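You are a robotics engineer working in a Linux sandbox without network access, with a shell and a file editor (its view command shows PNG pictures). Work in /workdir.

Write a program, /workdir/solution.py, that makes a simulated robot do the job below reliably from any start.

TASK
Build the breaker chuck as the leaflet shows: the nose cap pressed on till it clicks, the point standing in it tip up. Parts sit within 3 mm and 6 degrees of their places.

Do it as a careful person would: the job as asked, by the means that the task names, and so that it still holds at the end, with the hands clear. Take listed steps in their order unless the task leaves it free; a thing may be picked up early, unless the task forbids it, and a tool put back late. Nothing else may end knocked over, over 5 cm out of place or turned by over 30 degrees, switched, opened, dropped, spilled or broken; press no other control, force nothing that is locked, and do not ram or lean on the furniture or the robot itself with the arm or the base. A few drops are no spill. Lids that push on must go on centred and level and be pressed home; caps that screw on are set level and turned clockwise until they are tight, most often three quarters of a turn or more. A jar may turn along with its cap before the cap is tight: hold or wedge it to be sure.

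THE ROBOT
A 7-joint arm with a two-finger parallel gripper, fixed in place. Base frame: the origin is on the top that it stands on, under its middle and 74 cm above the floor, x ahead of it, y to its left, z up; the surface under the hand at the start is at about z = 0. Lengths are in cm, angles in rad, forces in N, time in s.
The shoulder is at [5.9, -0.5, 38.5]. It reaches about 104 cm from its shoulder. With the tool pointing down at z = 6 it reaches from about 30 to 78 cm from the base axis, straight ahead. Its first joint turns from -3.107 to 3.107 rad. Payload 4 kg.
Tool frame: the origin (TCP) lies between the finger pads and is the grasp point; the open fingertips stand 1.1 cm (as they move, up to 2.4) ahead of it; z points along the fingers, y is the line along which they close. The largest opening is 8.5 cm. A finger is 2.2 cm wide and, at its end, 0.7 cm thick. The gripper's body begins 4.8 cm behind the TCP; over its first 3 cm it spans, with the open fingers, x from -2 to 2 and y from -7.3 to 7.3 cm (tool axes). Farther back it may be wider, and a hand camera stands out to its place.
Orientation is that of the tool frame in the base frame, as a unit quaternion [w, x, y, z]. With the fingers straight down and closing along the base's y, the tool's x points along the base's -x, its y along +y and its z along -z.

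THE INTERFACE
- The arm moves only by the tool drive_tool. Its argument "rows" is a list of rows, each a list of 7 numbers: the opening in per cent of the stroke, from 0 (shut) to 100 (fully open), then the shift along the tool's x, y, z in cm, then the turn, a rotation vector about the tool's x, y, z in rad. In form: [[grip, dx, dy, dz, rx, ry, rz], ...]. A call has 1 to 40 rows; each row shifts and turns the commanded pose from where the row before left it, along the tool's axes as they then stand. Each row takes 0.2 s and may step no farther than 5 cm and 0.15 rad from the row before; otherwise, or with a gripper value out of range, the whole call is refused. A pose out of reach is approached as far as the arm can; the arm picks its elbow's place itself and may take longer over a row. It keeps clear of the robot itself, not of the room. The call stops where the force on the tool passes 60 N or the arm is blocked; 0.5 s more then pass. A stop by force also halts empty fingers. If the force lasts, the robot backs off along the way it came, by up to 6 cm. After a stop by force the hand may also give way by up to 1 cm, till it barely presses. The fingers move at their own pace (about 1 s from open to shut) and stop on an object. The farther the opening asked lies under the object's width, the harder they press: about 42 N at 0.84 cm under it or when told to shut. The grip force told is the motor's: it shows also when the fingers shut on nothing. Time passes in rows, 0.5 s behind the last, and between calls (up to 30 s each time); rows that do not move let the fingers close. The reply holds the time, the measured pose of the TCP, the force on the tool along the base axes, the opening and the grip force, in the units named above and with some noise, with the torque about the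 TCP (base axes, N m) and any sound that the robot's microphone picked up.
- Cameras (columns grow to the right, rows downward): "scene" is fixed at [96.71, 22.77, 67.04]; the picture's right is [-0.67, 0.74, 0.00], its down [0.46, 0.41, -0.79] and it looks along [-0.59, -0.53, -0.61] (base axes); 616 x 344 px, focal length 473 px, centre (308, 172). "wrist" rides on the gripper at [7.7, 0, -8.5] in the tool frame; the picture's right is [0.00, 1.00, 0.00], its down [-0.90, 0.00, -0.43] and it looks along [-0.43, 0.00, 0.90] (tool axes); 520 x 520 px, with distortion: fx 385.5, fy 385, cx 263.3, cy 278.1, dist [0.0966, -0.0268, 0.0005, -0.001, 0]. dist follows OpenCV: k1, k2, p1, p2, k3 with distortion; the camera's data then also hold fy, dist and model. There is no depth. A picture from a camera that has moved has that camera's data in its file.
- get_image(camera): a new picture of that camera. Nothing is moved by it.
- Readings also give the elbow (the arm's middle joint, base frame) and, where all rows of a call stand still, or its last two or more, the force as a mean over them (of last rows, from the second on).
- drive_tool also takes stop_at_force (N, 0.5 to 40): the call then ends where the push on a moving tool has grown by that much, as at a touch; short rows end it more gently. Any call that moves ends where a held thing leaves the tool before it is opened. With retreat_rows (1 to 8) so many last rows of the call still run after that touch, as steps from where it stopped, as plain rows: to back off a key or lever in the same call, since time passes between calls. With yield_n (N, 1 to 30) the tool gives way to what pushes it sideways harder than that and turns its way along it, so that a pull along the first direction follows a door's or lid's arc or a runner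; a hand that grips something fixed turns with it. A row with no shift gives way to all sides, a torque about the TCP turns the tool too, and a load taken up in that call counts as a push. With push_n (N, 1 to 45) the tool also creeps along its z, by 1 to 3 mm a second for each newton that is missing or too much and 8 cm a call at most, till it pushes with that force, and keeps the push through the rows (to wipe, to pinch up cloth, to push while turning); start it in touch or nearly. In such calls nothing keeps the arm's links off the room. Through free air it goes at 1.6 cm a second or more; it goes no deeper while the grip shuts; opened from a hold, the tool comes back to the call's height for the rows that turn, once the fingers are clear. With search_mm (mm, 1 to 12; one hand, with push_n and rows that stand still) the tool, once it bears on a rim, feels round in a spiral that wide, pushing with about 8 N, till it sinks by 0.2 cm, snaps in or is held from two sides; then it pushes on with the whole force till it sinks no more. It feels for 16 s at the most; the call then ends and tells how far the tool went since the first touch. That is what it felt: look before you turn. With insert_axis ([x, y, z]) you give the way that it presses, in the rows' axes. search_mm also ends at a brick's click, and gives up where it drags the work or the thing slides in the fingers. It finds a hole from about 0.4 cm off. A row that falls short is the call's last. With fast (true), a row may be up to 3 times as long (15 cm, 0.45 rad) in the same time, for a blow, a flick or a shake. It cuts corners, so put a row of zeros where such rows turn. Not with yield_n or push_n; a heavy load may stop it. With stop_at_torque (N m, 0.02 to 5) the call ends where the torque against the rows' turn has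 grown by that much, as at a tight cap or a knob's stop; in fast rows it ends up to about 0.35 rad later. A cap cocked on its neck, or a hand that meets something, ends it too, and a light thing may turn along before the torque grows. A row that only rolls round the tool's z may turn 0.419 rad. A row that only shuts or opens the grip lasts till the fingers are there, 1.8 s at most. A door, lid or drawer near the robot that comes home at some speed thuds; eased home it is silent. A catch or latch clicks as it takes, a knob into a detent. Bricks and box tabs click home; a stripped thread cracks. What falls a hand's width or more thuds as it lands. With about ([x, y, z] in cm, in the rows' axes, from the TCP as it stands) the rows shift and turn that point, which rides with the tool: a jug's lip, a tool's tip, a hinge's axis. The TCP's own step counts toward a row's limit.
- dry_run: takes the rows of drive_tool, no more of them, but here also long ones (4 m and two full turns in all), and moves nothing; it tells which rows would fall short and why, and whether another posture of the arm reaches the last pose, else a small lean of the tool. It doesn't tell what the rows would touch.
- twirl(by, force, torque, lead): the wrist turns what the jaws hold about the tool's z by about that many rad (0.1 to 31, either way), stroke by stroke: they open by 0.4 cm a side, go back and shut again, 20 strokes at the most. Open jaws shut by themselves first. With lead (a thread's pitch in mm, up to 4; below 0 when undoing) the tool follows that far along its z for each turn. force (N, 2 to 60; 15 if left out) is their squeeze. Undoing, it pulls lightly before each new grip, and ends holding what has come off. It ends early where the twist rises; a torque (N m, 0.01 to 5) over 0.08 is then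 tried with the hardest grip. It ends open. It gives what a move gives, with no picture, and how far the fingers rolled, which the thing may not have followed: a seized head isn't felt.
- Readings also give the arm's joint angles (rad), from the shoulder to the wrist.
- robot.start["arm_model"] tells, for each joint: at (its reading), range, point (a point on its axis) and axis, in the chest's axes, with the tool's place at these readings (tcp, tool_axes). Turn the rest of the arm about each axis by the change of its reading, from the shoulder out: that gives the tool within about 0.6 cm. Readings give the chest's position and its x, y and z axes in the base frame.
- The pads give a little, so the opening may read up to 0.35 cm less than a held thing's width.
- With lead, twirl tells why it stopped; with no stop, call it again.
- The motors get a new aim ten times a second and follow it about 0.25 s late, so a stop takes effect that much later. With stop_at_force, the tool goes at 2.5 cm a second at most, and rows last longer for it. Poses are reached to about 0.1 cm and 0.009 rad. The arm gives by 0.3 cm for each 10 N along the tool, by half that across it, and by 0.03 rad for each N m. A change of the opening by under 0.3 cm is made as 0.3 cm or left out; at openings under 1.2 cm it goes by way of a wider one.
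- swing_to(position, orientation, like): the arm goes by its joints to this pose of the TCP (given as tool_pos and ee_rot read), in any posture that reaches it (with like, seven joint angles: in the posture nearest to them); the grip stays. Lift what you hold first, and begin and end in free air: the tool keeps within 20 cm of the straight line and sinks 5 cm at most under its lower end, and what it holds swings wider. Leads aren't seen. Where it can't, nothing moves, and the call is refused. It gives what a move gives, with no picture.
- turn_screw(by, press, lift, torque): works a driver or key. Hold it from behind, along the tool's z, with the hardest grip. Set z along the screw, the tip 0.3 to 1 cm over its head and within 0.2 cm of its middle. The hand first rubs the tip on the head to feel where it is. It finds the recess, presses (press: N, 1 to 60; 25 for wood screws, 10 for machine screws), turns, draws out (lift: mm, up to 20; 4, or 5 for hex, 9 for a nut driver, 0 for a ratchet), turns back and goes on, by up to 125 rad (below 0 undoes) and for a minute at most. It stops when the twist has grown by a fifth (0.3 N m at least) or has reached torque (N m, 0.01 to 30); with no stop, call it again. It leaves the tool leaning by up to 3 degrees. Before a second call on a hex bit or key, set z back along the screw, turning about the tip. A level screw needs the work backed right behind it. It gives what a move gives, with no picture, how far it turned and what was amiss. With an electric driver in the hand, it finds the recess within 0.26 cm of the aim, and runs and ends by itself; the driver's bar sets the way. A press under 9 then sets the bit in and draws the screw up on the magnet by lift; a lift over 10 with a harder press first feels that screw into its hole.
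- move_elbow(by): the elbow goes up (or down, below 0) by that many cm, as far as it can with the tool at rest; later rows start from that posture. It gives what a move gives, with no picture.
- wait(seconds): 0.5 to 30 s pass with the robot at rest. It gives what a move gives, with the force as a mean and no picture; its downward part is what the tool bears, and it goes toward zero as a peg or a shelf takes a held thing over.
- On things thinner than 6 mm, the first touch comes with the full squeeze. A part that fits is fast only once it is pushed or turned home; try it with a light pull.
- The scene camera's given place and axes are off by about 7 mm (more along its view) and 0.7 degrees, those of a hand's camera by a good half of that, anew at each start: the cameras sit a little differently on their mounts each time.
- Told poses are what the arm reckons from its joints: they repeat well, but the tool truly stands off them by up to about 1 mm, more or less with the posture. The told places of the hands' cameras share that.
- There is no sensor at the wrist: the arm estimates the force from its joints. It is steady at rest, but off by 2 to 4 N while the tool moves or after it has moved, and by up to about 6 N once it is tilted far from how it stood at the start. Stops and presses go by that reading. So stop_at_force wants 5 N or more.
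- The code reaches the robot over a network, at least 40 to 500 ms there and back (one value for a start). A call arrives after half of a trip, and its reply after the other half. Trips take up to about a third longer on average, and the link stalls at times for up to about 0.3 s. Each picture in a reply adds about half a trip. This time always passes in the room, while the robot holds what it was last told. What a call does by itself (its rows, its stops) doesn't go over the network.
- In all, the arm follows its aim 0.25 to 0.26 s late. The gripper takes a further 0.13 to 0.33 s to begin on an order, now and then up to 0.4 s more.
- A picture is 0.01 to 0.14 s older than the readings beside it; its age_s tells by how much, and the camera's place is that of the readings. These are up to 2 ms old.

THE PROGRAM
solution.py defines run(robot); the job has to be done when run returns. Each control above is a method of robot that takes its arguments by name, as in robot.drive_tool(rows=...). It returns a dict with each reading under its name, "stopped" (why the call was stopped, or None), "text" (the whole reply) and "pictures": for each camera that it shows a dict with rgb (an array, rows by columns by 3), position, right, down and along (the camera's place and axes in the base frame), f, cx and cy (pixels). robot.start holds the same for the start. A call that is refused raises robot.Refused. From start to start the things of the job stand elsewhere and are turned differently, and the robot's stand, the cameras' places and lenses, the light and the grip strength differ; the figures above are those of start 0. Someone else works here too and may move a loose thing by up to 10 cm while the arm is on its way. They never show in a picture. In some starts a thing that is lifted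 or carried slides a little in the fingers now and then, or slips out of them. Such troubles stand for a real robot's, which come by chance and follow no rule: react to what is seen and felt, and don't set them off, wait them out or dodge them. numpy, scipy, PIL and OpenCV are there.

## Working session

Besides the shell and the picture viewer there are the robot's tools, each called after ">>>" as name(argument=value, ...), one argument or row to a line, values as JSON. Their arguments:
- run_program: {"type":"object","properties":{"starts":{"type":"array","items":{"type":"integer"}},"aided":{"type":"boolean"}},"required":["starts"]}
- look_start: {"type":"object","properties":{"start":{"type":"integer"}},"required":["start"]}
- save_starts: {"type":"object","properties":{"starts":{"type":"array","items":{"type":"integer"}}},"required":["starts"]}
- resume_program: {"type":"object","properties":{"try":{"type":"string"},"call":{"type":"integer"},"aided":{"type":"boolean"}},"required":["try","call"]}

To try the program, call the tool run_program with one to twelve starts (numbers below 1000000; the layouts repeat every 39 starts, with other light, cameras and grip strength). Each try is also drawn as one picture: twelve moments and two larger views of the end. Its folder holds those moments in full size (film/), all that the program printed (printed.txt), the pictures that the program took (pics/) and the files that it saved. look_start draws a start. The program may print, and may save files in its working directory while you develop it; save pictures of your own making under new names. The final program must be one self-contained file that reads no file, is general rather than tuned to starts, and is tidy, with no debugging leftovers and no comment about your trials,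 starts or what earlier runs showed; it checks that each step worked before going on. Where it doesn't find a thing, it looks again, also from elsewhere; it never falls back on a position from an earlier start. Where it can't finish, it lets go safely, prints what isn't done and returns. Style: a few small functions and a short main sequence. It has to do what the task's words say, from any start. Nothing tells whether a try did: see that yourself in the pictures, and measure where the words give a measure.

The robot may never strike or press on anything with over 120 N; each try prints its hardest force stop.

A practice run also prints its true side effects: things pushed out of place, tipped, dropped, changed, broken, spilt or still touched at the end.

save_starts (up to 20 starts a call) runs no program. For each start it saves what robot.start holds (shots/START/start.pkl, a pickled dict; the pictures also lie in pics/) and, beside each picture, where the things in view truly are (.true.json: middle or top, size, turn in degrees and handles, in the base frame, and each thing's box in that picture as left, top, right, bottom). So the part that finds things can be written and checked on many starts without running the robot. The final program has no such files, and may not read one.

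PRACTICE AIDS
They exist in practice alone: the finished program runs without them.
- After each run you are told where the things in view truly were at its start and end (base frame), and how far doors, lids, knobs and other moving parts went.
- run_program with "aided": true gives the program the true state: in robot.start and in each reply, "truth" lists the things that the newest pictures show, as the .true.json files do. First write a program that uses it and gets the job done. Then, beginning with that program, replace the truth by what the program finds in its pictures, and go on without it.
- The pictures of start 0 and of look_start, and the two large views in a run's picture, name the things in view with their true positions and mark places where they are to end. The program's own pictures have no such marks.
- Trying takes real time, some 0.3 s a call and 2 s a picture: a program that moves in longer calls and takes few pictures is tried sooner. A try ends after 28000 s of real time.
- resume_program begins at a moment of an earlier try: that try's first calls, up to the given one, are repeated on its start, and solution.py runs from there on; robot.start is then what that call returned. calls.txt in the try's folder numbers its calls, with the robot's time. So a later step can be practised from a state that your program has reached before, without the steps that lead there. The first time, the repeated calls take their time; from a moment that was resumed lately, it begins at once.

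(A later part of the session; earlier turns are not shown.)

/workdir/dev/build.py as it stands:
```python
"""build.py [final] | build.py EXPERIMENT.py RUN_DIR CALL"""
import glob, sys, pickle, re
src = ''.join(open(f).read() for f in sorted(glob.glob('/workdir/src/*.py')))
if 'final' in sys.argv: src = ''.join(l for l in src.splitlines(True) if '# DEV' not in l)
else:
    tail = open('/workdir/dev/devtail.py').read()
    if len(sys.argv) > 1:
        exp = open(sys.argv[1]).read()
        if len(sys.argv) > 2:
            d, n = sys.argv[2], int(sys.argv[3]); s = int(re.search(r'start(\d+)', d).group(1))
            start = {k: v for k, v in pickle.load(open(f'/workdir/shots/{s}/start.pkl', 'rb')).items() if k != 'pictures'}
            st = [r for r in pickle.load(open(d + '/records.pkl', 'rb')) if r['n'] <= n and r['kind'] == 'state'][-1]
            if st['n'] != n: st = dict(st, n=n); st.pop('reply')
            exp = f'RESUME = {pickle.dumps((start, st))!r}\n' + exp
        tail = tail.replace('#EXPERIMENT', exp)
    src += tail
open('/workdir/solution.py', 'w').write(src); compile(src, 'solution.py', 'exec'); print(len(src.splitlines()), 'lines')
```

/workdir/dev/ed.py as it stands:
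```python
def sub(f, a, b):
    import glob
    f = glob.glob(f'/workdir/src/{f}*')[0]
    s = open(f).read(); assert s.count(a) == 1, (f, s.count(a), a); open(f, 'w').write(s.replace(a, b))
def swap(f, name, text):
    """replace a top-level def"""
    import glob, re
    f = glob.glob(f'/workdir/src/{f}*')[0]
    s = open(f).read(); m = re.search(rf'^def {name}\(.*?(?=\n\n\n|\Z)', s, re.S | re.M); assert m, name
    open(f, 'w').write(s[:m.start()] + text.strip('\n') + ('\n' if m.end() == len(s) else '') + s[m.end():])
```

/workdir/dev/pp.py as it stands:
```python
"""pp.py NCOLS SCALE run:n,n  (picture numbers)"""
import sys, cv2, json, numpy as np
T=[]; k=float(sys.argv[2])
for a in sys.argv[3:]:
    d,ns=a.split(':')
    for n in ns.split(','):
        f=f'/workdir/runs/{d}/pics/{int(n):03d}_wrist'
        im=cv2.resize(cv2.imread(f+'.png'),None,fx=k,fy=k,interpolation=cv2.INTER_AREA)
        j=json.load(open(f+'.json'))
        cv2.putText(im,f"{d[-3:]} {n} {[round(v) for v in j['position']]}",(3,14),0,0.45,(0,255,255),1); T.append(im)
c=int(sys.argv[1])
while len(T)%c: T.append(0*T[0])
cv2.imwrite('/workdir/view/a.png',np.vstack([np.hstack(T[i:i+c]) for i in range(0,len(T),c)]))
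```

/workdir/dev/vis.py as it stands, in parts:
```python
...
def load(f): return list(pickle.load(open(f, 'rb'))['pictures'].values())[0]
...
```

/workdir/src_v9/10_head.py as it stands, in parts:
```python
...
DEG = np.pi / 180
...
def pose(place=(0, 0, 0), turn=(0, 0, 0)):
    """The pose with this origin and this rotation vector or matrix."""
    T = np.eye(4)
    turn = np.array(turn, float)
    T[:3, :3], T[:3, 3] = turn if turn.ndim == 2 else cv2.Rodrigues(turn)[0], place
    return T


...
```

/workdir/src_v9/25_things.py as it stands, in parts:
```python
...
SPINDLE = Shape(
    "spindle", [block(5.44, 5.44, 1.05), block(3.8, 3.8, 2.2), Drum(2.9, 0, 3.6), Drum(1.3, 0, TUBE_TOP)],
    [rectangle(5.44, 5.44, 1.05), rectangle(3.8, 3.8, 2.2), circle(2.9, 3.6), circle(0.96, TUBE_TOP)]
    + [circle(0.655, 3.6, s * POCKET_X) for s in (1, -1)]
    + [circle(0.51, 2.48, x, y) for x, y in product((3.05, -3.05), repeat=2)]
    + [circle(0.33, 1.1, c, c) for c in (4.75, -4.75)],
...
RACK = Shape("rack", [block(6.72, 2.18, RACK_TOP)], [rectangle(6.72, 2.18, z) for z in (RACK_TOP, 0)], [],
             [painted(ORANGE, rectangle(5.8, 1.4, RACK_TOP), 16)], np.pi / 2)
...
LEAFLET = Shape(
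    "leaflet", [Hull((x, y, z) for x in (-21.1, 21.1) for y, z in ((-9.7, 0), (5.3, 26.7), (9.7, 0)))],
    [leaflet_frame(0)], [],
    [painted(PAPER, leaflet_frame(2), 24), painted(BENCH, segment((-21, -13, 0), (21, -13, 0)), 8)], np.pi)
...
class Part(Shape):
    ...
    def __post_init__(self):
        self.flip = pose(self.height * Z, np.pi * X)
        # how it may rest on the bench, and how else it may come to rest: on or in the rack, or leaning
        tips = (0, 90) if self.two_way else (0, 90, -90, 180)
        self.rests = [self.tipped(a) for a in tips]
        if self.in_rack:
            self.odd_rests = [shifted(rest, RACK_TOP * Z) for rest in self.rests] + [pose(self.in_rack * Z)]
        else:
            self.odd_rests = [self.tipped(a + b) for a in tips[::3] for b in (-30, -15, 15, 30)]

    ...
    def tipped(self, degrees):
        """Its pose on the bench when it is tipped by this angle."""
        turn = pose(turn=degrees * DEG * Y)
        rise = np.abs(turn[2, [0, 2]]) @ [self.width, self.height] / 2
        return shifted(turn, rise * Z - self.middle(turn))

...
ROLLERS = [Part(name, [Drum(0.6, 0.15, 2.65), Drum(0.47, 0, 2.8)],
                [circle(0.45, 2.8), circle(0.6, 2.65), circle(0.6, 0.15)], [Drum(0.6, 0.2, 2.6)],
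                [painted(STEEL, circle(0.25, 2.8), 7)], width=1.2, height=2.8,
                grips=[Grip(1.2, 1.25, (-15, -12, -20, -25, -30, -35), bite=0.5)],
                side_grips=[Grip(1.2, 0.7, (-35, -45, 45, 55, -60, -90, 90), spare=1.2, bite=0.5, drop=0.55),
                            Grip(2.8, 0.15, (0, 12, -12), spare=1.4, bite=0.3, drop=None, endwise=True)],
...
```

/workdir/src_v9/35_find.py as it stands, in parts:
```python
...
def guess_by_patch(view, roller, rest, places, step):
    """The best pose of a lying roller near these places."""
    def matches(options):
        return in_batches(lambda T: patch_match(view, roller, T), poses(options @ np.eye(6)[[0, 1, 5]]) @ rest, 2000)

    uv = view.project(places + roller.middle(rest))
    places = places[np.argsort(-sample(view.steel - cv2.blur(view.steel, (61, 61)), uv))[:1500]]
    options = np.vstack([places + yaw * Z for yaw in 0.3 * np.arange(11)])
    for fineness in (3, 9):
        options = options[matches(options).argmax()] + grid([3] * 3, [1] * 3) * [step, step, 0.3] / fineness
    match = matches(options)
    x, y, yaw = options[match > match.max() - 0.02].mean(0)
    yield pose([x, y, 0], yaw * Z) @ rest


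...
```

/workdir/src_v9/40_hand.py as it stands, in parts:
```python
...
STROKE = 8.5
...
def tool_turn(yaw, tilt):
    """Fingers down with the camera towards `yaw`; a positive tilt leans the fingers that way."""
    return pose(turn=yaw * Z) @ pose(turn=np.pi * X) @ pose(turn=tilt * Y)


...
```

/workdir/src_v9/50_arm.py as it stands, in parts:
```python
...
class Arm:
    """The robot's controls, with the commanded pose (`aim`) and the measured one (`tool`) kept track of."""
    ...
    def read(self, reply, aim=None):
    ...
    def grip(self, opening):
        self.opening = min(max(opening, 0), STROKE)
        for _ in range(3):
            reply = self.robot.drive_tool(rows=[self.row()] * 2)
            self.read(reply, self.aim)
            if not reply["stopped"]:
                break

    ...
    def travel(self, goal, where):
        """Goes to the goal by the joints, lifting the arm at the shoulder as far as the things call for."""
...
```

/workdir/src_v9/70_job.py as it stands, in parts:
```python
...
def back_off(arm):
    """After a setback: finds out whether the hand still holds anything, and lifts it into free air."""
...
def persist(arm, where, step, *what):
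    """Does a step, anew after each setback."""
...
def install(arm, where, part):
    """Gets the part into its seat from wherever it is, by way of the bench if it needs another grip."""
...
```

View /workdir/view/a.png

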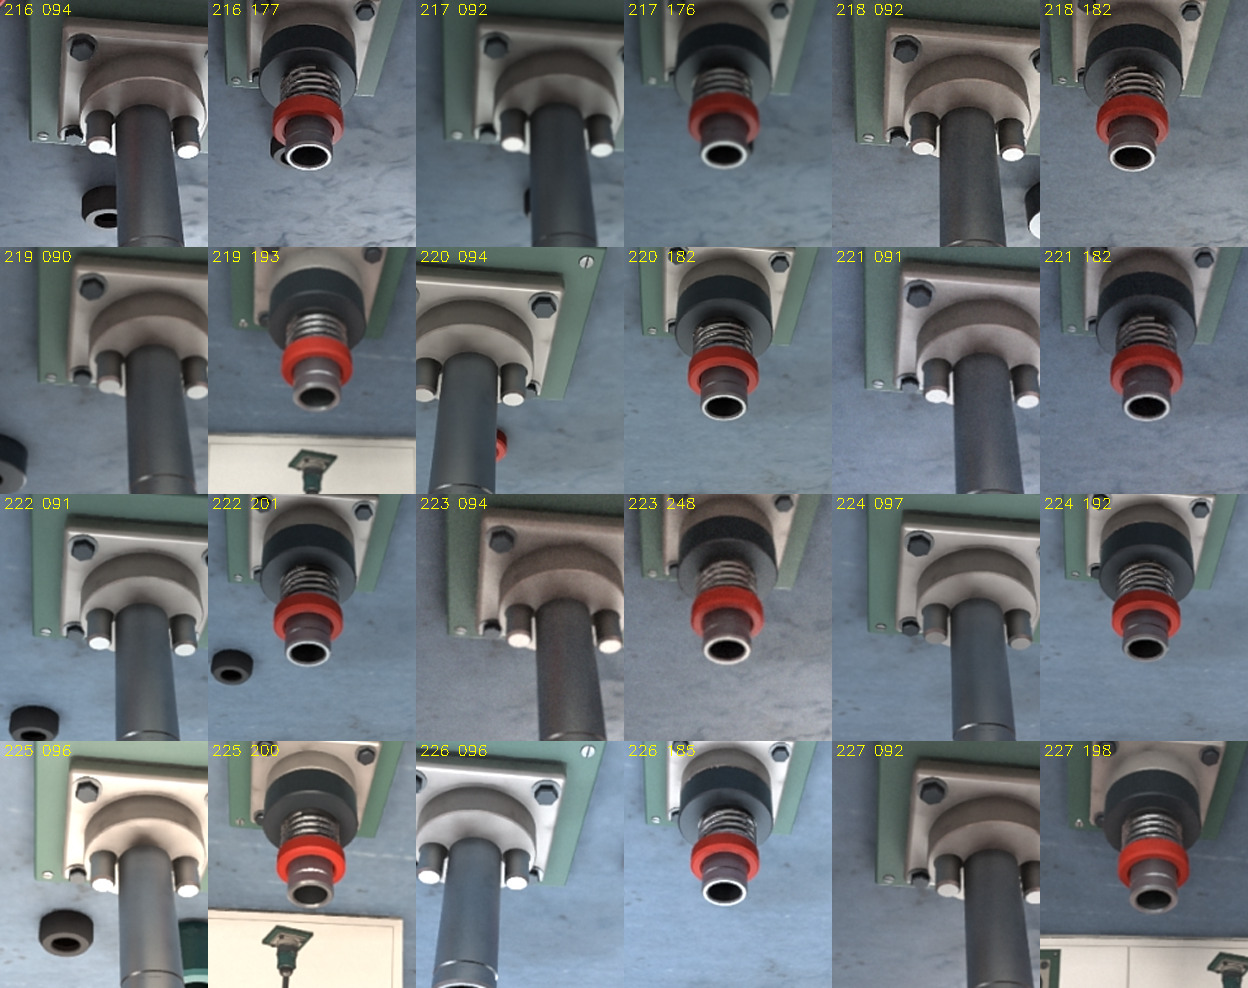

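View /workdir/runs/047_start223/film.png

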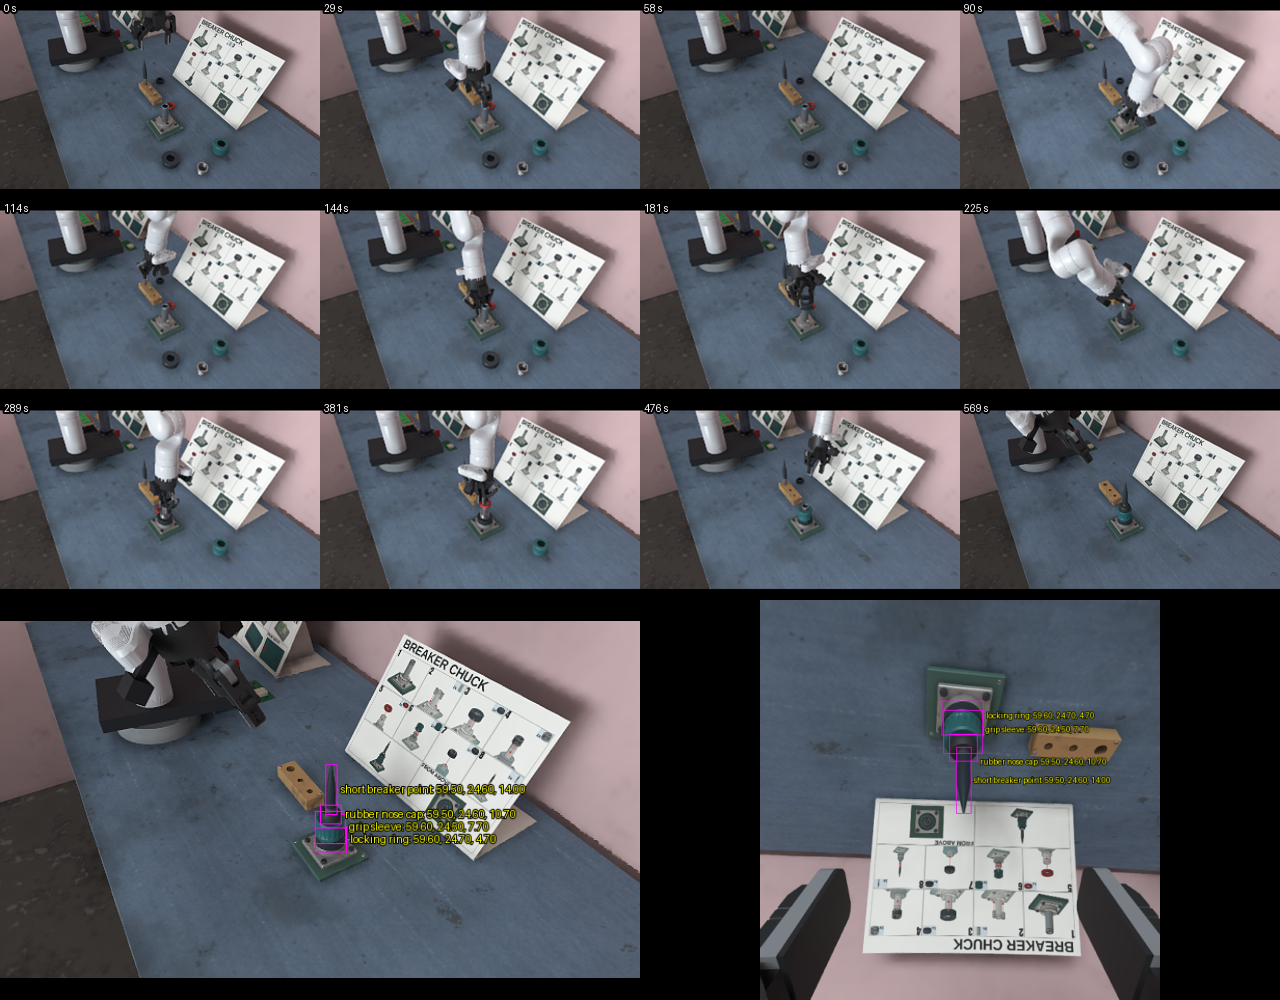

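>>> run_program(
  starts=[228,229,230,231,232,233,234,235,236,237,238,239],
)

```text
start 228: the program ran to its end; ended at 537 s after 268 calls; force stops 0; side effects: none; picture: runs/048_start228/film.png
truly, at the start (base frame, cm): locking roller middle [40.3, 25.6, 3.4], turned 9.0 degrees; locking roller middle [44.5, 26.3, 3.4], turned 9.0 degrees; locking ring middle [67.7, 37.1, 1.1], turned -72.0 degrees; coil spring middle [50.4, 23.9, 1.2], turned -107.0 degrees; buffer ring middle [43.6, 34.8, 0.6], turned 163.0 degrees; grip sleeve middle [88.9, 28.1, 2.0], turned -24.0 degrees; short breaker point middle [35.8, 24.9, 8.4], turned 9.0 degrees; rubber nose cap middle [58.6, 7.3, 0.9], turned 44.0 degrees; chuck leaflet middle [60.5, 55.4, 13.3], turned 3.0 degrees
truly, at the end (base frame, cm): locking ring middle [59.6, 24.6, 4.7], turned -55.0 degrees; grip sleeve middle [59.6, 24.7, 7.7], turned -120.0 degrees; short breaker point middle [59.5, 24.6, 14.0], turned 69.0 degrees; rubber nose cap middle [59.5, 24.6, 10.7], turned 53.0 degrees
Trying again: the locking ring slipped in the fingers.
Trying again: the locking ring isn't between the fingers.
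The chuck is built.

start 229: the program ran to its end; ended at 416 s after 220 calls; force stops 0; side effects: none; picture: runs/048_start229/film.png
truly, at the start (base frame, cm): locking roller middle [30.3, 25.6, 3.4], turned 9.0 degrees; locking roller middle [34.5, 26.3, 3.4], turned 9.0 degrees; locking ring middle [40.6, 37.1, 1.1], turned 58.0 degrees; coil spring middle [61.5, 21.8, 1.2], turned 48.0 degrees; buffer ring middle [61.5, 34.3, 0.6], turned 158.0 degrees; grip sleeve middle [72.2, 33.4, 2.0], turned 31.0 degrees; short breaker point middle [25.8, 24.9, 8.4], turned 9.0 degrees; rubber nose cap middle [37.9, 18.8, 0.9], turned 35.0 degrees; chuck leaflet middle [44.1, 53.5, 13.3], turned 0.0 degrees
truly, at the end (base frame, cm): locking ring middle [49.5, 24.7, 4.7], turned 22.0 degrees; grip sleeve middle [49.6, 24.7, 7.7], turned 55.0 degrees; short breaker point middle [49.5, 24.6, 14.0], turned -81.0 degrees; rubber nose cap middle [49.5, 24.6, 10.7], turned -17.0 degrees
The chuck is built.

start 230: the program ran to its end; ended at 490 s after 238 calls; force stops 0; side effects: none; picture: runs/048_start230/film.png
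truly, at the start (base frame, cm): locking roller middle [30.3, 25.6, 3.4], turned 9.0 degrees; locking roller middle [34.5, 26.3, 3.4], turned 9.0 degrees; locking ring middle [30.8, 35.7, 1.1], turned 145.0 degrees; coil spring middle [60.6, 16.2, 1.2], turned -73.0 degrees; buffer ring middle [70.2, 32.6, 0.6], turned -51.0 degrees; grip sleeve middle [52.4, 37.3, 2.0], turned -27.0 degrees; short breaker point middle [25.8, 24.9, 8.4], turned 9.0 degrees; rubber nose cap middle [16.6, 17.0, 0.9], turned 28.0 degrees; chuck leaflet middle [49.2, 56.1, 13.3], turned 9.0 degrees
truly, at the end (base frame, cm): locking ring middle [49.5, 24.7, 4.7], turned 109.0 degrees; grip sleeve middle [49.4, 24.6, 7.7], turned -22.0 degrees; short breaker point middle [49.5, 24.6, 14.0], turned -81.0 degrees; rubber nose cap middle [49.5, 24.6, 10.7], turned -158.0 degrees
The chuck is built.

start 231: the program ran to its end; ended at 666 s after 307 calls; force stops 0; side effects: none; picture: runs/048_start231/film.png
truly, at the start (base frame, cm): locking roller middle [30.3, 25.6, 3.4], turned 9.0 degrees; locking roller middle [34.5, 26.3, 3.4], turned 9.0 degrees; locking ring middle [62.8, 19.6, 1.1], turned -25.0 degrees; coil spring middle [41.1, 35.4, 1.2], turned 1.0 degrees; buffer ring middle [46.8, 14.0, 0.6], turned 19.0 degrees; grip sleeve middle [73.3, 24.0, 2.0], turned -50.0 degrees; short breaker point middle [25.8, 24.9, 8.4], turned 9.0 degrees; rubber nose cap middle [25.5, 34.6, 0.9], turned 37.0 degrees; chuck leaflet middle [50.1, 52.1, 13.3], turned -8.0 degrees
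truly, at the end (base frame, cm): locking ring middle [49.6, 24.6, 4.7], turned 14.0 degrees; grip sleeve middle [49.5, 24.5, 7.7], turned 51.0 degrees; short breaker point middle [49.5, 24.6, 14.0], turned -81.0 degrees; rubber nose cap middle [49.5, 24.6, 10.7], turned 46.0 degrees
Trying again: the grip sleeve isn't between the fingers.
Trying again: the grip sleeve slipped in the fingers.
The chuck is built.

start 232: the program ran to its end; ended at 1743 s after 707 calls; force stops 0; side effects: none; picture: runs/048_start232/film.png
truly, at the start (base frame, cm): locking roller middle [35.3, 35.6, 3.4], turned 9.0 degrees; locking roller middle [39.5, 36.3, 3.4], turned 9.0 degrees; locking ring middle [71.0, 39.7, 1.1], turned -176.0 degrees; coil spring middle [75.0, 23.4, 1.2], turned 170.0 degrees; buffer ring middle [66.9, 28.6, 0.6], turned -128.0 degrees; grip sleeve middle [85.0, 39.7, 2.0], turned -60.0 degrees; short breaker point middle [30.8, 34.9, 8.4], turned 9.0 degrees; rubber nose cap middle [35.0, 42.1, 0.9], turned -153.0 degrees
truly, at the end (base frame, cm): locking roller middle [35.3, 35.6, 3.4], turned 9.0 degrees; locking roller middle [43.3, 36.8, 1.2], turned -166.0 degrees; locking ring middle [71.0, 39.7, 1.1], turned -176.0 degrees; coil spring middle [75.0, 23.4, 1.2], turned 170.0 degrees; buffer ring middle [66.9, 28.6, 0.6], turned -128.0 degrees; grip sleeve middle [85.0, 39.7, 2.0], turned -60.0 degrees; short breaker point middle [30.8, 34.9, 8.4], turned 9.0 degrees; rubber nose cap middle [35.0, 42.1, 0.9], turned -153.0 degrees; chuck leaflet middle [53.9, 61.9, 13.3], turned 18.0 degrees
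Trying again: the first locking roller slipped in the fingers.
Trying again: the first locking roller isn't where it was thought to be.
Trying again: the first locking roller isn't where it was thought to be.
Trying again: the first locking roller isn't where it was thought to be.
Trying again: the first locking roller isn't where it was thought to be.
Trying again: the first locking roller isn't where it was thought to be.
Trying again: the first locking roller isn't where it was thought to be.
Trying again: the first locking roller isn't where it was thought to be.
Trying again: the first locking roller isn't where it was thought to be.
Stopped: the first locking roller isn't where it was thought to be. Not done: first locking roller, second locking roller, locking ring, coil spring, buffer ring, grip sleeve, nose cap, point.

start 233: the program ran to its end; ended at 517 s after 233 calls; force stops 0; side effects: none; picture: runs/048_start233/film.png
truly, at the start (base frame, cm): locking roller middle [25.3, 20.6, 3.4], turned 9.0 degrees; locking roller middle [29.5, 21.3, 3.4], turned 9.0 degrees; locking ring middle [57.8, 32.4, 1.1], turned -147.0 degrees; coil spring middle [62.6, 11.9, 1.2], turned -53.0 degrees; buffer ring middle [68.0, 25.2, 0.6], turned 66.0 degrees; grip sleeve middle [45.8, 32.4, 2.0], turned -22.0 degrees; short breaker point middle [20.8, 19.9, 8.4], turned 9.0 degrees; rubber nose cap middle [35.8, 32.0, 0.9], turned -108.0 degrees
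truly, at the end (base frame, cm): locking ring middle [44.6, 19.6, 4.7], turned 132.0 degrees; grip sleeve middle [44.4, 19.5, 7.7], turned -1.0 degrees; short breaker point middle [44.5, 19.6, 14.0], turned -66.0 degrees; rubber nose cap middle [44.5, 19.6, 10.7], turned -132.0 degrees; chuck leaflet middle [39.5, 51.1, 13.3], turned 9.0 degrees
The chuck is built.

start 234: the program ran to its end; ended at 506 s after 226 calls; force stops 0; side effects: none; picture: runs/048_start234/film.png
truly, at the start (base frame, cm): locking roller middle [69.7, -20.6, 3.4], turned -171.0 degrees; locking roller middle [65.5, -21.3, 3.4], turned -171.0 degrees; locking ring middle [48.7, -32.3, 1.1], turned -19.0 degrees; coil spring middle [18.8, -28.6, 1.2], turned -153.0 degrees; buffer ring middle [28.8, -37.9, 0.6], turned -36.0 degrees; grip sleeve middle [27.1, -14.5, 2.0], turned -75.0 degrees; short breaker point middle [74.2, -19.9, 8.4], turned -171.0 degrees; rubber nose cap middle [29.3, -28.2, 0.9], turned -6.0 degrees
truly, at the end (base frame, cm): locking ring middle [50.4, -19.7, 4.7], turned -56.0 degrees; grip sleeve middle [50.4, -19.5, 7.7], turned -66.0 degrees; short breaker point middle [50.5, -19.6, 14.0], turned -171.0 degrees; rubber nose cap middle [50.5, -19.6, 10.7], turned 78.0 degrees
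The chuck is built.

start 235: the program ran to its end; ended at 537 s after 297 calls; force stops 0; side effects: none; picture: runs/048_start235/film.png
truly, at the start (base frame, cm): locking roller middle [25.3, 30.6, 3.4], turned 9.0 degrees; locking roller middle [29.5, 31.3, 3.4], turned 9.0 degrees; locking ring middle [36.6, 13.0, 1.1], turned -38.0 degrees; coil spring middle [69.7, 33.9, 1.2], turned -152.0 degrees; buffer ring middle [69.7, 26.7, 0.6], turned 113.0 degrees; grip sleeve middle [58.0, 32.4, 2.0], turned -114.0 degrees; short breaker point middle [20.8, 29.9, 8.4], turned 9.0 degrees; rubber nose cap middle [27.0, 37.7, 0.9], turned 9.0 degrees
truly, at the end (base frame, cm): locking ring middle [44.5, 29.6, 4.7], turned -44.0 degrees; grip sleeve middle [44.5, 29.5, 7.7], turned -76.0 degrees; short breaker point middle [44.5, 29.6, 14.0], turned 40.0 degrees; rubber nose cap middle [44.5, 29.6, 10.7], turned 5.0 degrees
Trying again: the coil spring slipped in the fingers.
The chuck is built.

start 236: the program ran to its end; ended at 423 s after 230 calls; force stops 0; side effects: none; picture: runs/048_start236/film.png
truly, at the start (base frame, cm): locking roller middle [29.5, 36.3, 3.4], turned 9.0 degrees; locking ring middle [53.7, 42.7, 1.1], turned 55.0 degrees; coil spring middle [41.1, 47.7, 1.2], turned -110.0 degrees; buffer ring middle [31.3, 18.8, 0.6], turned 144.0 degrees; grip sleeve middle [57.9, 23.2, 2.0], turned 80.0 degrees; short breaker point middle [20.8, 34.9, 8.4], turned 9.0 degrees; rubber nose cap middle [63.2, 36.8, 0.9], turned 131.0 degrees; chuck leaflet middle [46.9, 63.7, 13.3], turned -5.0 degrees
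truly, at the end (base frame, cm): locking ring middle [44.6, 34.6, 4.7], turned 49.0 degrees; grip sleeve middle [44.6, 34.7, 7.7], turned 104.0 degrees; short breaker point middle [44.5, 34.6, 14.0], turned 39.0 degrees; rubber nose cap middle [44.5, 34.6, 10.7], turned 117.0 degrees
The chuck is built.

start 237: the program ran to its end; ended at 473 s after 242 calls; force stops 0; side effects: none; picture: runs/048_start237/film.png
truly, at the start (base frame, cm): locking roller middle [35.3, 35.6, 3.4], turned 9.0 degrees; locking roller middle [39.5, 36.3, 3.4], turned 9.0 degrees; locking ring middle [67.3, 34.9, 1.1], turned -68.0 degrees; coil spring middle [76.5, 33.4, 1.2], turned -7.0 degrees; buffer ring middle [58.1, 45.3, 0.6], turned 127.0 degrees; grip sleeve middle [82.7, 45.4, 2.0], turned -116.0 degrees; short breaker point middle [30.8, 34.9, 8.4], turned 9.0 degrees; rubber nose cap middle [23.9, 38.4, 0.9], turned 180.0 degrees; chuck leaflet middle [43.4, 63.3, 13.3], turned 2.0 degrees
truly, at the end (base frame, cm): locking ring middle [54.5, 34.7, 4.7], turned -17.0 degrees; grip sleeve middle [54.4, 34.7, 7.7], turned -2.0 degrees; short breaker point middle [54.5, 34.6, 14.0], turned 39.0 degrees; rubber nose cap middle [54.5, 34.6, 10.7], turned -126.0 degrees
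Trying again: the locking ring isn't between the fingers.
The chuck is built.

start 238: the program ran to its end; ended at 454 s after 228 calls; force stops 0; side effects: none; picture: runs/048_start238/film.png
truly, at the start (base frame, cm): locking roller middle [36.0, 7.3, 3.4], turned -36.0 degrees; locking roller middle [39.4, 4.8, 3.4], turned -36.0 degrees; locking ring middle [77.2, -26.2, 1.1], turned 35.0 degrees; coil spring middle [63.9, -4.3, 1.2], turned 151.0 degrees; buffer ring middle [39.7, -19.9, 0.6], turned 159.0 degrees; grip sleeve middle [54.5, 5.1, 2.0], turned 127.0 degrees; short breaker point middle [32.3, 10.0, 8.4], turned -36.0 degrees; rubber nose cap middle [33.4, -2.8, 0.9], turned 5.0 degrees; chuck leaflet middle [69.2, 16.1, 13.3], turned -42.0 degrees
truly, at the end (base frame, cm): locking ring middle [48.9, -6.9, 4.7], turned 149.0 degrees; grip sleeve middle [48.8, -6.9, 7.7], turned 119.0 degrees; short breaker point middle [48.9, -7.0, 14.0], turned -110.0 degrees; rubber nose cap middle [48.9, -7.0, 10.7], turned 0.0 degrees; chuck leaflet middle [69.2, 16.1, 13.3], turned -42.0 degrees
The chuck is built.

start 239: the program ran to its end; ended at 431 s after 232 calls; force stops 0; side effects: none; picture: runs/048_start239/film.png
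truly, at the start (base frame, cm): locking roller middle [40.3, 30.6, 3.4], turned 9.0 degrees; locking roller middle [44.5, 31.3, 3.4], turned 9.0 degrees; locking ring middle [52.7, 39.9, 1.1], turned -30.0 degrees; coil spring middle [52.4, 19.8, 1.2], turned 119.0 degrees; buffer ring middle [63.7, 40.5, 0.6], turned 156.0 degrees; grip sleeve middle [70.2, 13.6, 2.0], turned -154.0 degrees; short breaker point middle [35.8, 29.9, 8.4], turned 9.0 degrees; rubber nose cap middle [43.1, 38.0, 0.9], turned 21.0 degrees; chuck leaflet middle [51.2, 55.4, 13.3], turned -1.0 degrees
truly, at the end (base frame, cm): locking ring middle [59.6, 29.6, 4.7], turned -51.0 degrees; grip sleeve middle [59.5, 29.6, 7.7], turned -134.0 degrees; short breaker point middle [59.5, 29.6, 14.0], turned 39.0 degrees; rubber nose cap middle [59.5, 29.6, 10.7], turned 43.0 degrees
The chuck is built.
```

```bash
cd /workdir; ls runs/048_start232/pics | grep png | head -40 | tr '\n' ' '; sed -n 20,75p runs/048_start232/calls.txt | tr '\n' ';'; ls runs/048_start232 runs/048_start232/film
```

```text
000_scene.png 000_wrist.png 007_wrist.png 010_wrist.png 012_wrist.png 016_wrist.png 020_wrist.png 024_wrist.png 027_wrist.png 032_wrist.png 042_wrist.png 045_wrist.png 049_wrist.png 052_wrist.png 057_wrist.png 061_wrist.png 062_scene.png 064_wrist.png 066_wrist.png 069_wrist.png 072_wrist.png 073_scene.png 075_wrist.png 077_wrist.png 080_wrist.png 082_wrist.png 083_scene.png 086_wrist.png 090_wrist.png 094_wrist.png 100_wrist.png 102_wrist.png 108_wrist.png 113_wrist.png 118_wrist.png 124_wrist.png 130_wrist.png 132_wrist.png 138_wrist.png 140_wrist.png 20 56.0 s get_image;21 59.7 s drive_tool;22 63.4 s swing_to;23 67.0 s swing_to;24 67.4 s get_image;25 69.0 s drive_tool;26 72.3 s drive_tool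;27 74.6 s drive_tool;28 76.5 s drive_tool;29 78.6 s drive_tool;30 80.1 s drive_tool;31 80.4 s get_image;32 83.2 s swing_to;33 84.5 s drive_tool;34 84.9 s get_image;35 87.8 s drive_tool;36 91.6 s swing_to;37 91.9 s get_image;38 95.6 s swing_to;39 96.0 s get_image;40 100.2 s swing_to;41 104.1 s swing_to;42 108.0 s swing_to;43 108.3 s get_image;44 113.9 s swing_to;45 118.4 s swing_to;46 118.8 s get_image;47 119.9 s get_image;48 122.5 s swing_to;49 123.0 s get_image;50 125.9 s swing_to;51 126.3 s get_image;52 130.1 s swing_to;53 130.5 s get_image;54 133.5 s swing_to;55 133.8 s get_image;56 134.7 s get_image;57 137.1 s swing_to;58 137.5 s get_image;59 141.4 s swing_to;60 141.8 s get_image;61 145.4 s swing_to;62 145.8 s get_image;63 148.7 s swing_to;64 149.1 s get_image;65 150.2 s get_image;66 154.1 s swing_to;67 157.4 s swing_to;68 157.8 s get_image;69 161.9 s swing_to;70 165.5 s swing_to;71 165.9 s get_image;72 170.4 s swing_to;73 173.8 s swing_to;74 174.2 s get_image;75 178.7 s swing_to;runs/048_start232:
calls.txt
film
film.png
pics
printed.txt
solution.py

runs/048_start232/film:
00_0s.png
01_88s.png
02_186s.png
03_301s.png
04_511s.png
05_707s.png
06_899s.png
07_1135s.png
08_1419s.png
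09_1463s.png
10_1631s.png
11_1743s.png
```

```bash
cd /workdir; python dev/pp.py 4 0.6 048_start232:42,45,49,52,57,61,90,94,100,102,108,113
```

```text
(no output)
```

View /workdir/view/a.png

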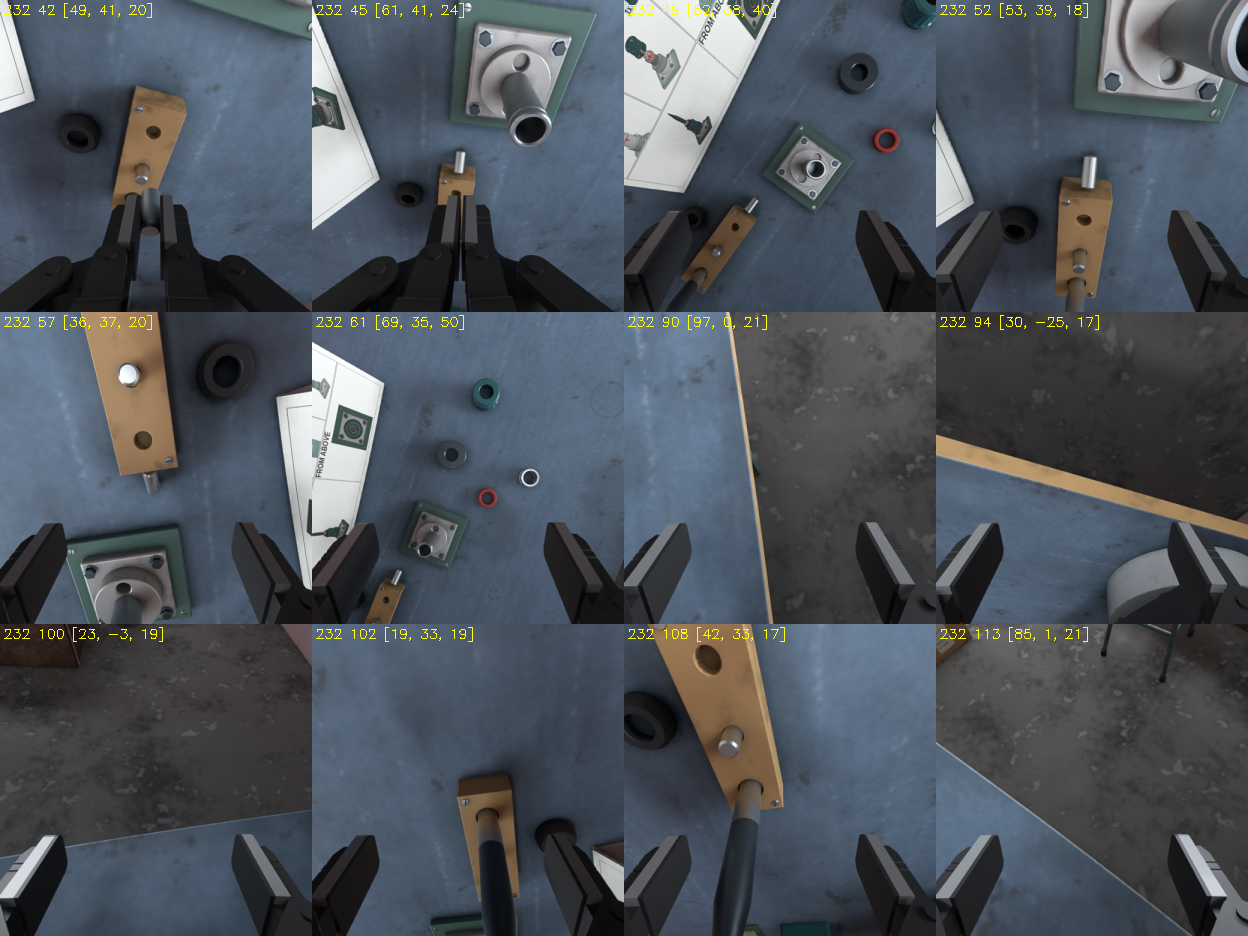

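>>> save_starts(
  starts=[232],
)

```text
shots/232: start.pkl, pics/000_scene.true.json, pics/000_wrist.true.json
```

```bash
cd /workdir; python - <<'EOF'
import cv2, numpy as np
a=cv2.imread('runs/048_start232/pics/052_wrist.png')[230:380,190:340]; b=cv2.imread('runs/048_start232/pics/057_wrist.png')[210:360,180:330]
c=cv2.imread('runs/048_start232/film/11_1743s.png'); print(c.shape)
cv2.imwrite('view/a.png',np.hstack([cv2.resize(x,None,fx=3,fy=3,interpolation=cv2.INTER_CUBIC) for x in (a,b)]))
EOF
grep -l "inspect" runs/0[34]*/log.txt | wc -l; grep -h "inspect.*roller" runs/0[234]*/log.txt | head -40 | cut -c1-150
```

```text
(400, 640, 3)
16
[41] inspect first locking roller [0.72 1.87] [0.94 0.99] TRUE [40.7, 27.5, 0.6] tilt 90 in 
[92] inspect second locking roller [0.64 1.83] [0.9  0.98] TRUE [43.8, 31.0, 0.6] tilt 90 in 
[42] inspect first locking roller [0.86 1.75] [0.9  0.92] TRUE [46.7, 39.0, 0.6] tilt 90 in 
[110] inspect second locking roller [0.84 1.61] [0.86 0.9 ] TRUE [42.0, 28.8, 0.6] tilt 90 in 
[43] inspect first locking roller [0.89 1.84] [0.92 0.99] TRUE [48.9, 37.1, 0.6] tilt 90 in 
[95] inspect second locking roller [0.59 0.82] [0.54 0.56] TRUE [40.8, 30.4, 4.4] tilt 0 in t
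[105] inspect second locking roller [0.29 0.77] [0.58 0.5 ] TRUE [40.8, 30.4, 4.4] tilt 0 in t
[113] inspect second locking roller [0.27 0.76] [0.67 0.39] 
[129] inspect second locking roller [ 0.13 -0.08] [0.22 0.21] 
[137] inspect second locking roller [0.4  0.82] [0.57 0.52] TRUE [40.8, 30.4, 4.4] tilt 0 in t
[149] inspect second locking roller [ 0.29 -0.29] [0.21 0.38] TRUE [40.8, 30.4, 4.4] tilt 0 in t
[159] inspect second locking roller [0.12 0.76] [0.55 0.51] TRUE [40.8, 30.4, 4.4] tilt 0 in t
[168] inspect second locking roller [0.4  0.74] [0.55 0.47] TRUE [40.8, 30.4, 4.4] tilt 0 in t
[175] inspect second locking roller [ 0.26 -0.3 ] [0.2  0.35] TRUE [40.8, 30.4, 4.4] tilt 0 in t
[181] inspect second locking roller [ 0.06 -0.26] [0.18 0.19] TRUE [40.8, 30.4, 4.4] tilt 0 in t
[191] inspect second locking roller [0.28 0.01] [0.29 0.3 ] TRUE [40.8, 30.4, 4.4] tilt 0 in t
[205] inspect second locking roller [ 0.21 -0.12] [0.28 0.24] TRUE [40.8, 30.4, 4.4] tilt 0 in t
[214] inspect second locking roller [ 0.18 -0.13] [0.28 0.2 ] TRUE [40.8, 30.4, 4.4] tilt 0 in t
[221] inspect second locking roller [ 0.29 -0.13] [0.23 0.36] TRUE [40.8, 30.4, 4.4] tilt 0 in t
[230] inspect second locking roller [ 0.22 -0.07] [0.24 0.28] TRUE [40.8, 30.4, 4.4] tilt 0 in t
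[247] inspect second locking roller [0.33 0.8 ] [0.6 0.5] TRUE [40.8, 30.4, 4.4] tilt 0 in t
[263] inspect second locking roller [0.41 0.71] [0.53 0.48] TRUE [40.8, 30.4, 4.4] tilt 0 in t
[270] inspect second locking roller [0.32 0.65] [0.44 0.51] 
[280] inspect second locking roller [ 0.16 -0.29] [0.2  0.25] TRUE [52.6, 29.3, 3.8] tilt 180 in
[289] inspect second locking roller [0.26 0.7 ] [0.45 0.55] 
[298] inspect second locking roller [0.23 0.74] [0.46 0.58] 
[41] inspect first locking roller [0.97 1.72] [0.88 0.86] TRUE [45.2, 32.0, 0.6] tilt 90 in 
[108] inspect second locking roller [0.72 1.68] [0.98 0.73] TRUE [44.1, 32.3, 0.6] tilt 90 in 
[156] inspect second locking roller [ 0.17 -0.18] [0.21 0.26] TRUE [52.5, 29.3, 3.8] tilt 0 in t
[166] inspect second locking roller [ 0.13 -0.1 ] [0.21 0.22] 
[178] inspect second locking roller [ 0.32 -0.26] [0.23 0.39] TRUE [34.7, 31.4, 3.6] tilt 89 in 
[185] inspect second locking roller [0.51 0.39] [0.46 0.35] TRUE [34.7, 31.4, 3.6] tilt 89 in 
[198] inspect second locking roller [0.35 0.18] [0.41 0.24] TRUE [34.7, 31.4, 3.6] tilt 89 in 
[204] inspect second locking roller [0.65 0.3 ] [0.37 0.33] TRUE [34.7, 31.4, 3.6] tilt 89 in 
[214] inspect second locking roller [ 0.3  -0.19] [0.24 0.36] TRUE [52.5, 29.3, 3.8] tilt 0 in t
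[222] inspect second locking roller [ 0.14 -0.12] [0.24 0.21] TRUE [34.7, 31.4, 3.6] tilt 89 in 
[232] inspect second locking roller [ 0.4  -0.27] [0.37 0.33] TRUE [34.7, 31.4, 3.6] tilt 89 in 
[243] inspect second locking roller [ 0.18 -0.09] [0.24 0.24] TRUE [34.7, 31.4, 3.6] tilt 89 in 
[251] inspect second locking roller [ 0.11 -0.14] [0.23 0.17] TRUE [34.7, 31.4, 3.6] tilt 89 in 
[268] inspect second locking roller [0.58 0.36] [0.29 0.37] TRUE [34.7, 31.4, 3.6] tilt 89 in 
```

View /workdir/view/a.png

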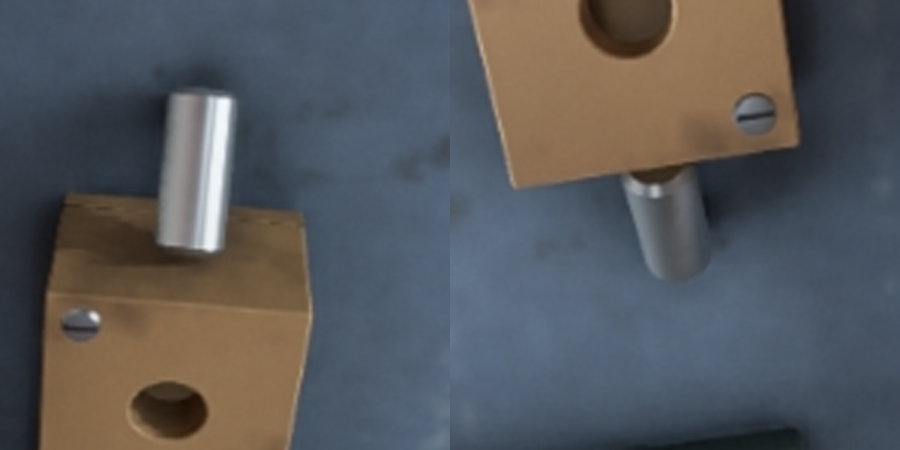

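```bash
cd /workdir; cat > /tmp/e.py <<'EOF'
exec(open('/workdir/dev/ed.py').read())
sub('25', '''for rest in self.rests] + [pose(self.in_rack * Z)]
''', '''for rest in self.rests] + [pose(self.in_rack * Z)]
            self.odd_rests += [self.tipped(a) for a in (-62, -35, 35, 62) if self.two_way]
''')
sub('35', 'for yaw in 0.3 * np.arange(11)]', 'for yaw in 0.3 * np.arange(-5, 6)]')
EOF
python /tmp/e.py
python - <<'EOF'
import pickle
start = {k: v for k, v in pickle.load(open('/workdir/shots/232/start.pkl', 'rb')).items() if k != 'pictures'}
open('/workdir/dev/x12.py','w').write(f'START = {pickle.dumps(start)!r}\n' + '''
def run(robot):
    import pickle
    global ECHO
    robot.start = pickle.loads(START)
    arm = Arm(robot); arm.read(robot.wait(seconds=.5)); arm.grip(STROKE)
    where = {SPINDLE: pose([54.5, 34.6, 0], 9 * DEG * Z), RACK: pose([35.1, 35.6, 0], 9 * DEG * Z), LEAFLET: pose([53.9, 61.9, 0], 18 * DEG * Z)}
    persist(arm, where, survey)
    del where[ROLLERS[0]]
    arm.travel(pose([50, 36, 22]) @ tool_turn(0.2, 0), where)
    ECHO = True
    for i in range(3):
        try:
            install(arm, where, ROLLERS[0]); print('seated'); break
        except Setback as s:
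            print('SETBACK', s); back_off(arm)
''')
EOF
python dev/build.py dev/x12.py
```

```text
1600 lines
```

>>> resume_program(
  try="048_start232",
  call=35,
  aided=true,
)

```text
start 232: the program ran to its end; ended at 257 s after 69 calls; force stops 0; side effects: none; picture: runs/050_start232/film.png
truly, at the start (base frame, cm): locking roller middle [35.3, 35.6, 3.4], turned 9.0 degrees; locking roller middle [39.5, 36.3, 3.4], turned 9.0 degrees; locking ring middle [71.0, 39.7, 1.1], turned -176.0 degrees; coil spring middle [75.0, 23.4, 1.2], turned 170.0 degrees; buffer ring middle [66.9, 28.6, 0.6], turned -128.0 degrees; grip sleeve middle [85.0, 39.7, 2.0], turned -60.0 degrees; short breaker point middle [30.8, 34.9, 8.4], turned 9.0 degrees; rubber nose cap middle [35.0, 42.1, 0.9], turned -153.0 degrees
truly, at the end (base frame, cm): locking roller middle [35.3, 35.6, 3.4], turned 9.0 degrees; locking roller middle [52.5, 34.3, 3.8], turned 12.0 degrees; locking ring middle [71.0, 39.7, 1.1], turned -176.0 degrees; coil spring middle [75.0, 23.4, 1.2], turned 170.0 degrees; buffer ring middle [66.9, 28.6, 0.6], turned -128.0 degrees; grip sleeve middle [85.0, 39.7, 2.0], turned -60.0 degrees; short breaker point middle [30.8, 34.9, 8.4], turned 9.0 degrees; rubber nose cap middle [35.0, 42.1, 0.9], turned -153.0 degrees; chuck leaflet middle [53.9, 61.9, 13.3], turned 18.0 degrees
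7.8  33.89 29.07] cost 0.0 lifts 0.0 0.0 1 q [ 0.64  0.41  0.    1.86 -0.14  0.45  0.25]
[24] look [43.43 36.9   0.6 ] [15. -5.  1.] 0.1
[24] travel [45.25 37.38 10.29] cost 0.0 lifts 0.0 0.0 1 q [ 0.74  0.95  0.    1.4  -0.05  0.87 -0.44]
[26] look [43.43 36.9   0.6 ] [-180.    5.    1.] 0.37
[26] travel [43.25 36.9  10.47] cost 0.0 lifts 0.0 0.0 3 q [ 0.74  0.91  0.    1.49 -0.08  0.81  2.46]
[30] inspect first locking roller 0.67 [43.25 36.7   1.19] 62.0 TRUE [43.3, 36.8, 1.2] tilt 123 in
[30] plan first locking roller [44.47 36.9   0.53] lean 62.0 cost 18.18 tilt 35.0 yaw 9.38
[31] travel [42.4  36.56 11.69] cost 0.0 lifts 0.0 0.0 4 q [ 0.99  0.78  0.    1.99  1.45  0.34 -2.21]
[36] close first locking roller 0.91 [44.56 36.9   0.53] 62.0 [0.51 0.73]
[36] plan first locking roller [44.56 36.9   0.53] lean 62.0 cost 17.8 tilt 35.0 yaw 8.32
[40] gripped 1.16 30.4 off [ 0.3  0.1 -0.2]
[43] in hand [0.1  0.02 0.1 ] -0.13 [0.4  0.39] w 1.16 31.0 TRUE [43.1, 36.8, 9.1] tilt 118 in tool [-0.74 -0.13  2.94] 
[43] travel [49.47 33.75 17.07] cost 0.03 lifts 0.0 0.0 3 q [0.87 0.69 0.   2.   1.66 0.39 0.85]
[47] in hand [0.   0.04 0.01] -0.0 [0.56 0.57] w 1.16 30.6 TRUE [51.6, 34.1, 15.1] tilt 175 in tool [-0.6  -0.01  2.85] 
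[50] in hand [-0.01  0.08  0.  ] 0.06 [0.56 0.56] w 1.16 30.5 TRUE [52.6, 34.2, 5.6] tilt 175 in tool [-0.62 -0.01  2.82] 
[50] line up [ 0.07 -0.07 -0.01] spindle [ 0.22  0.05 -0.02] aim off [ 0.05  0.01 -0.  ] [-0.14 -0.09 -0.06]
[52] push [-0.06 -0.02  0.63] [-1.7  3.   3.8] 1.16 False
[53] push [-0.05 -0.02  0.63] [-1.2  1.5  4.8] 1.16 False
[55] in hand [-0.02 -0.01  0.  ] 0.12 [0.55 0.54] w 1.16 30.5 TRUE [52.7, 34.1, 5.5] tilt 175 in tool [-0.62 -0.02  2.85] 
[55] line up [0.09 0.02 0.07] spindle [ 0.17  0.03 -0.01] aim off [ 0.02 -0.   -0.07] [-0.16  0.09  0.19]
[57] push [-0.11 -0.02  0.64] [-4.7  1.1  1.2] 1.16 False
[58] push [-0.12 -0.03  0.62] [-1.8  0.2  2.2] 1.16 False
[60] in hand [ 0.08  0.   -0.  ] 0.01 [0.55 0.56] w 1.16 30.1 TRUE [52.6, 34.2, 5.6] tilt 175 in tool [-0.65  0.01  2.84] 
[60] line up [-0.06  0.   -0.  ] spindle [ 0.14  0.02 -0.02] aim off [ 0.06 -0.    0.  ] [-0.03  0.14 -0.29]
[62] push [-0.03  0.11 -0.12] [-0.6  3.8  4. ] 1.16 True
[65] look [52.58 34.25  3.8 ] [105. -25.   1.] 0.25
[66] travel [50.56 41.79 14.51] cost 0.0 lifts 0.0 0.0 2 q [0.92 1.19 0.   0.76 0.34 1.48 0.83]
[69] TRUE [52.5, 34.3, 3.8] tilt 180 in tool [-2.47 -0.1  12.94]
[69] check first locking roller 0.74 [0.28]
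seated
calls 69 cpu 10
```

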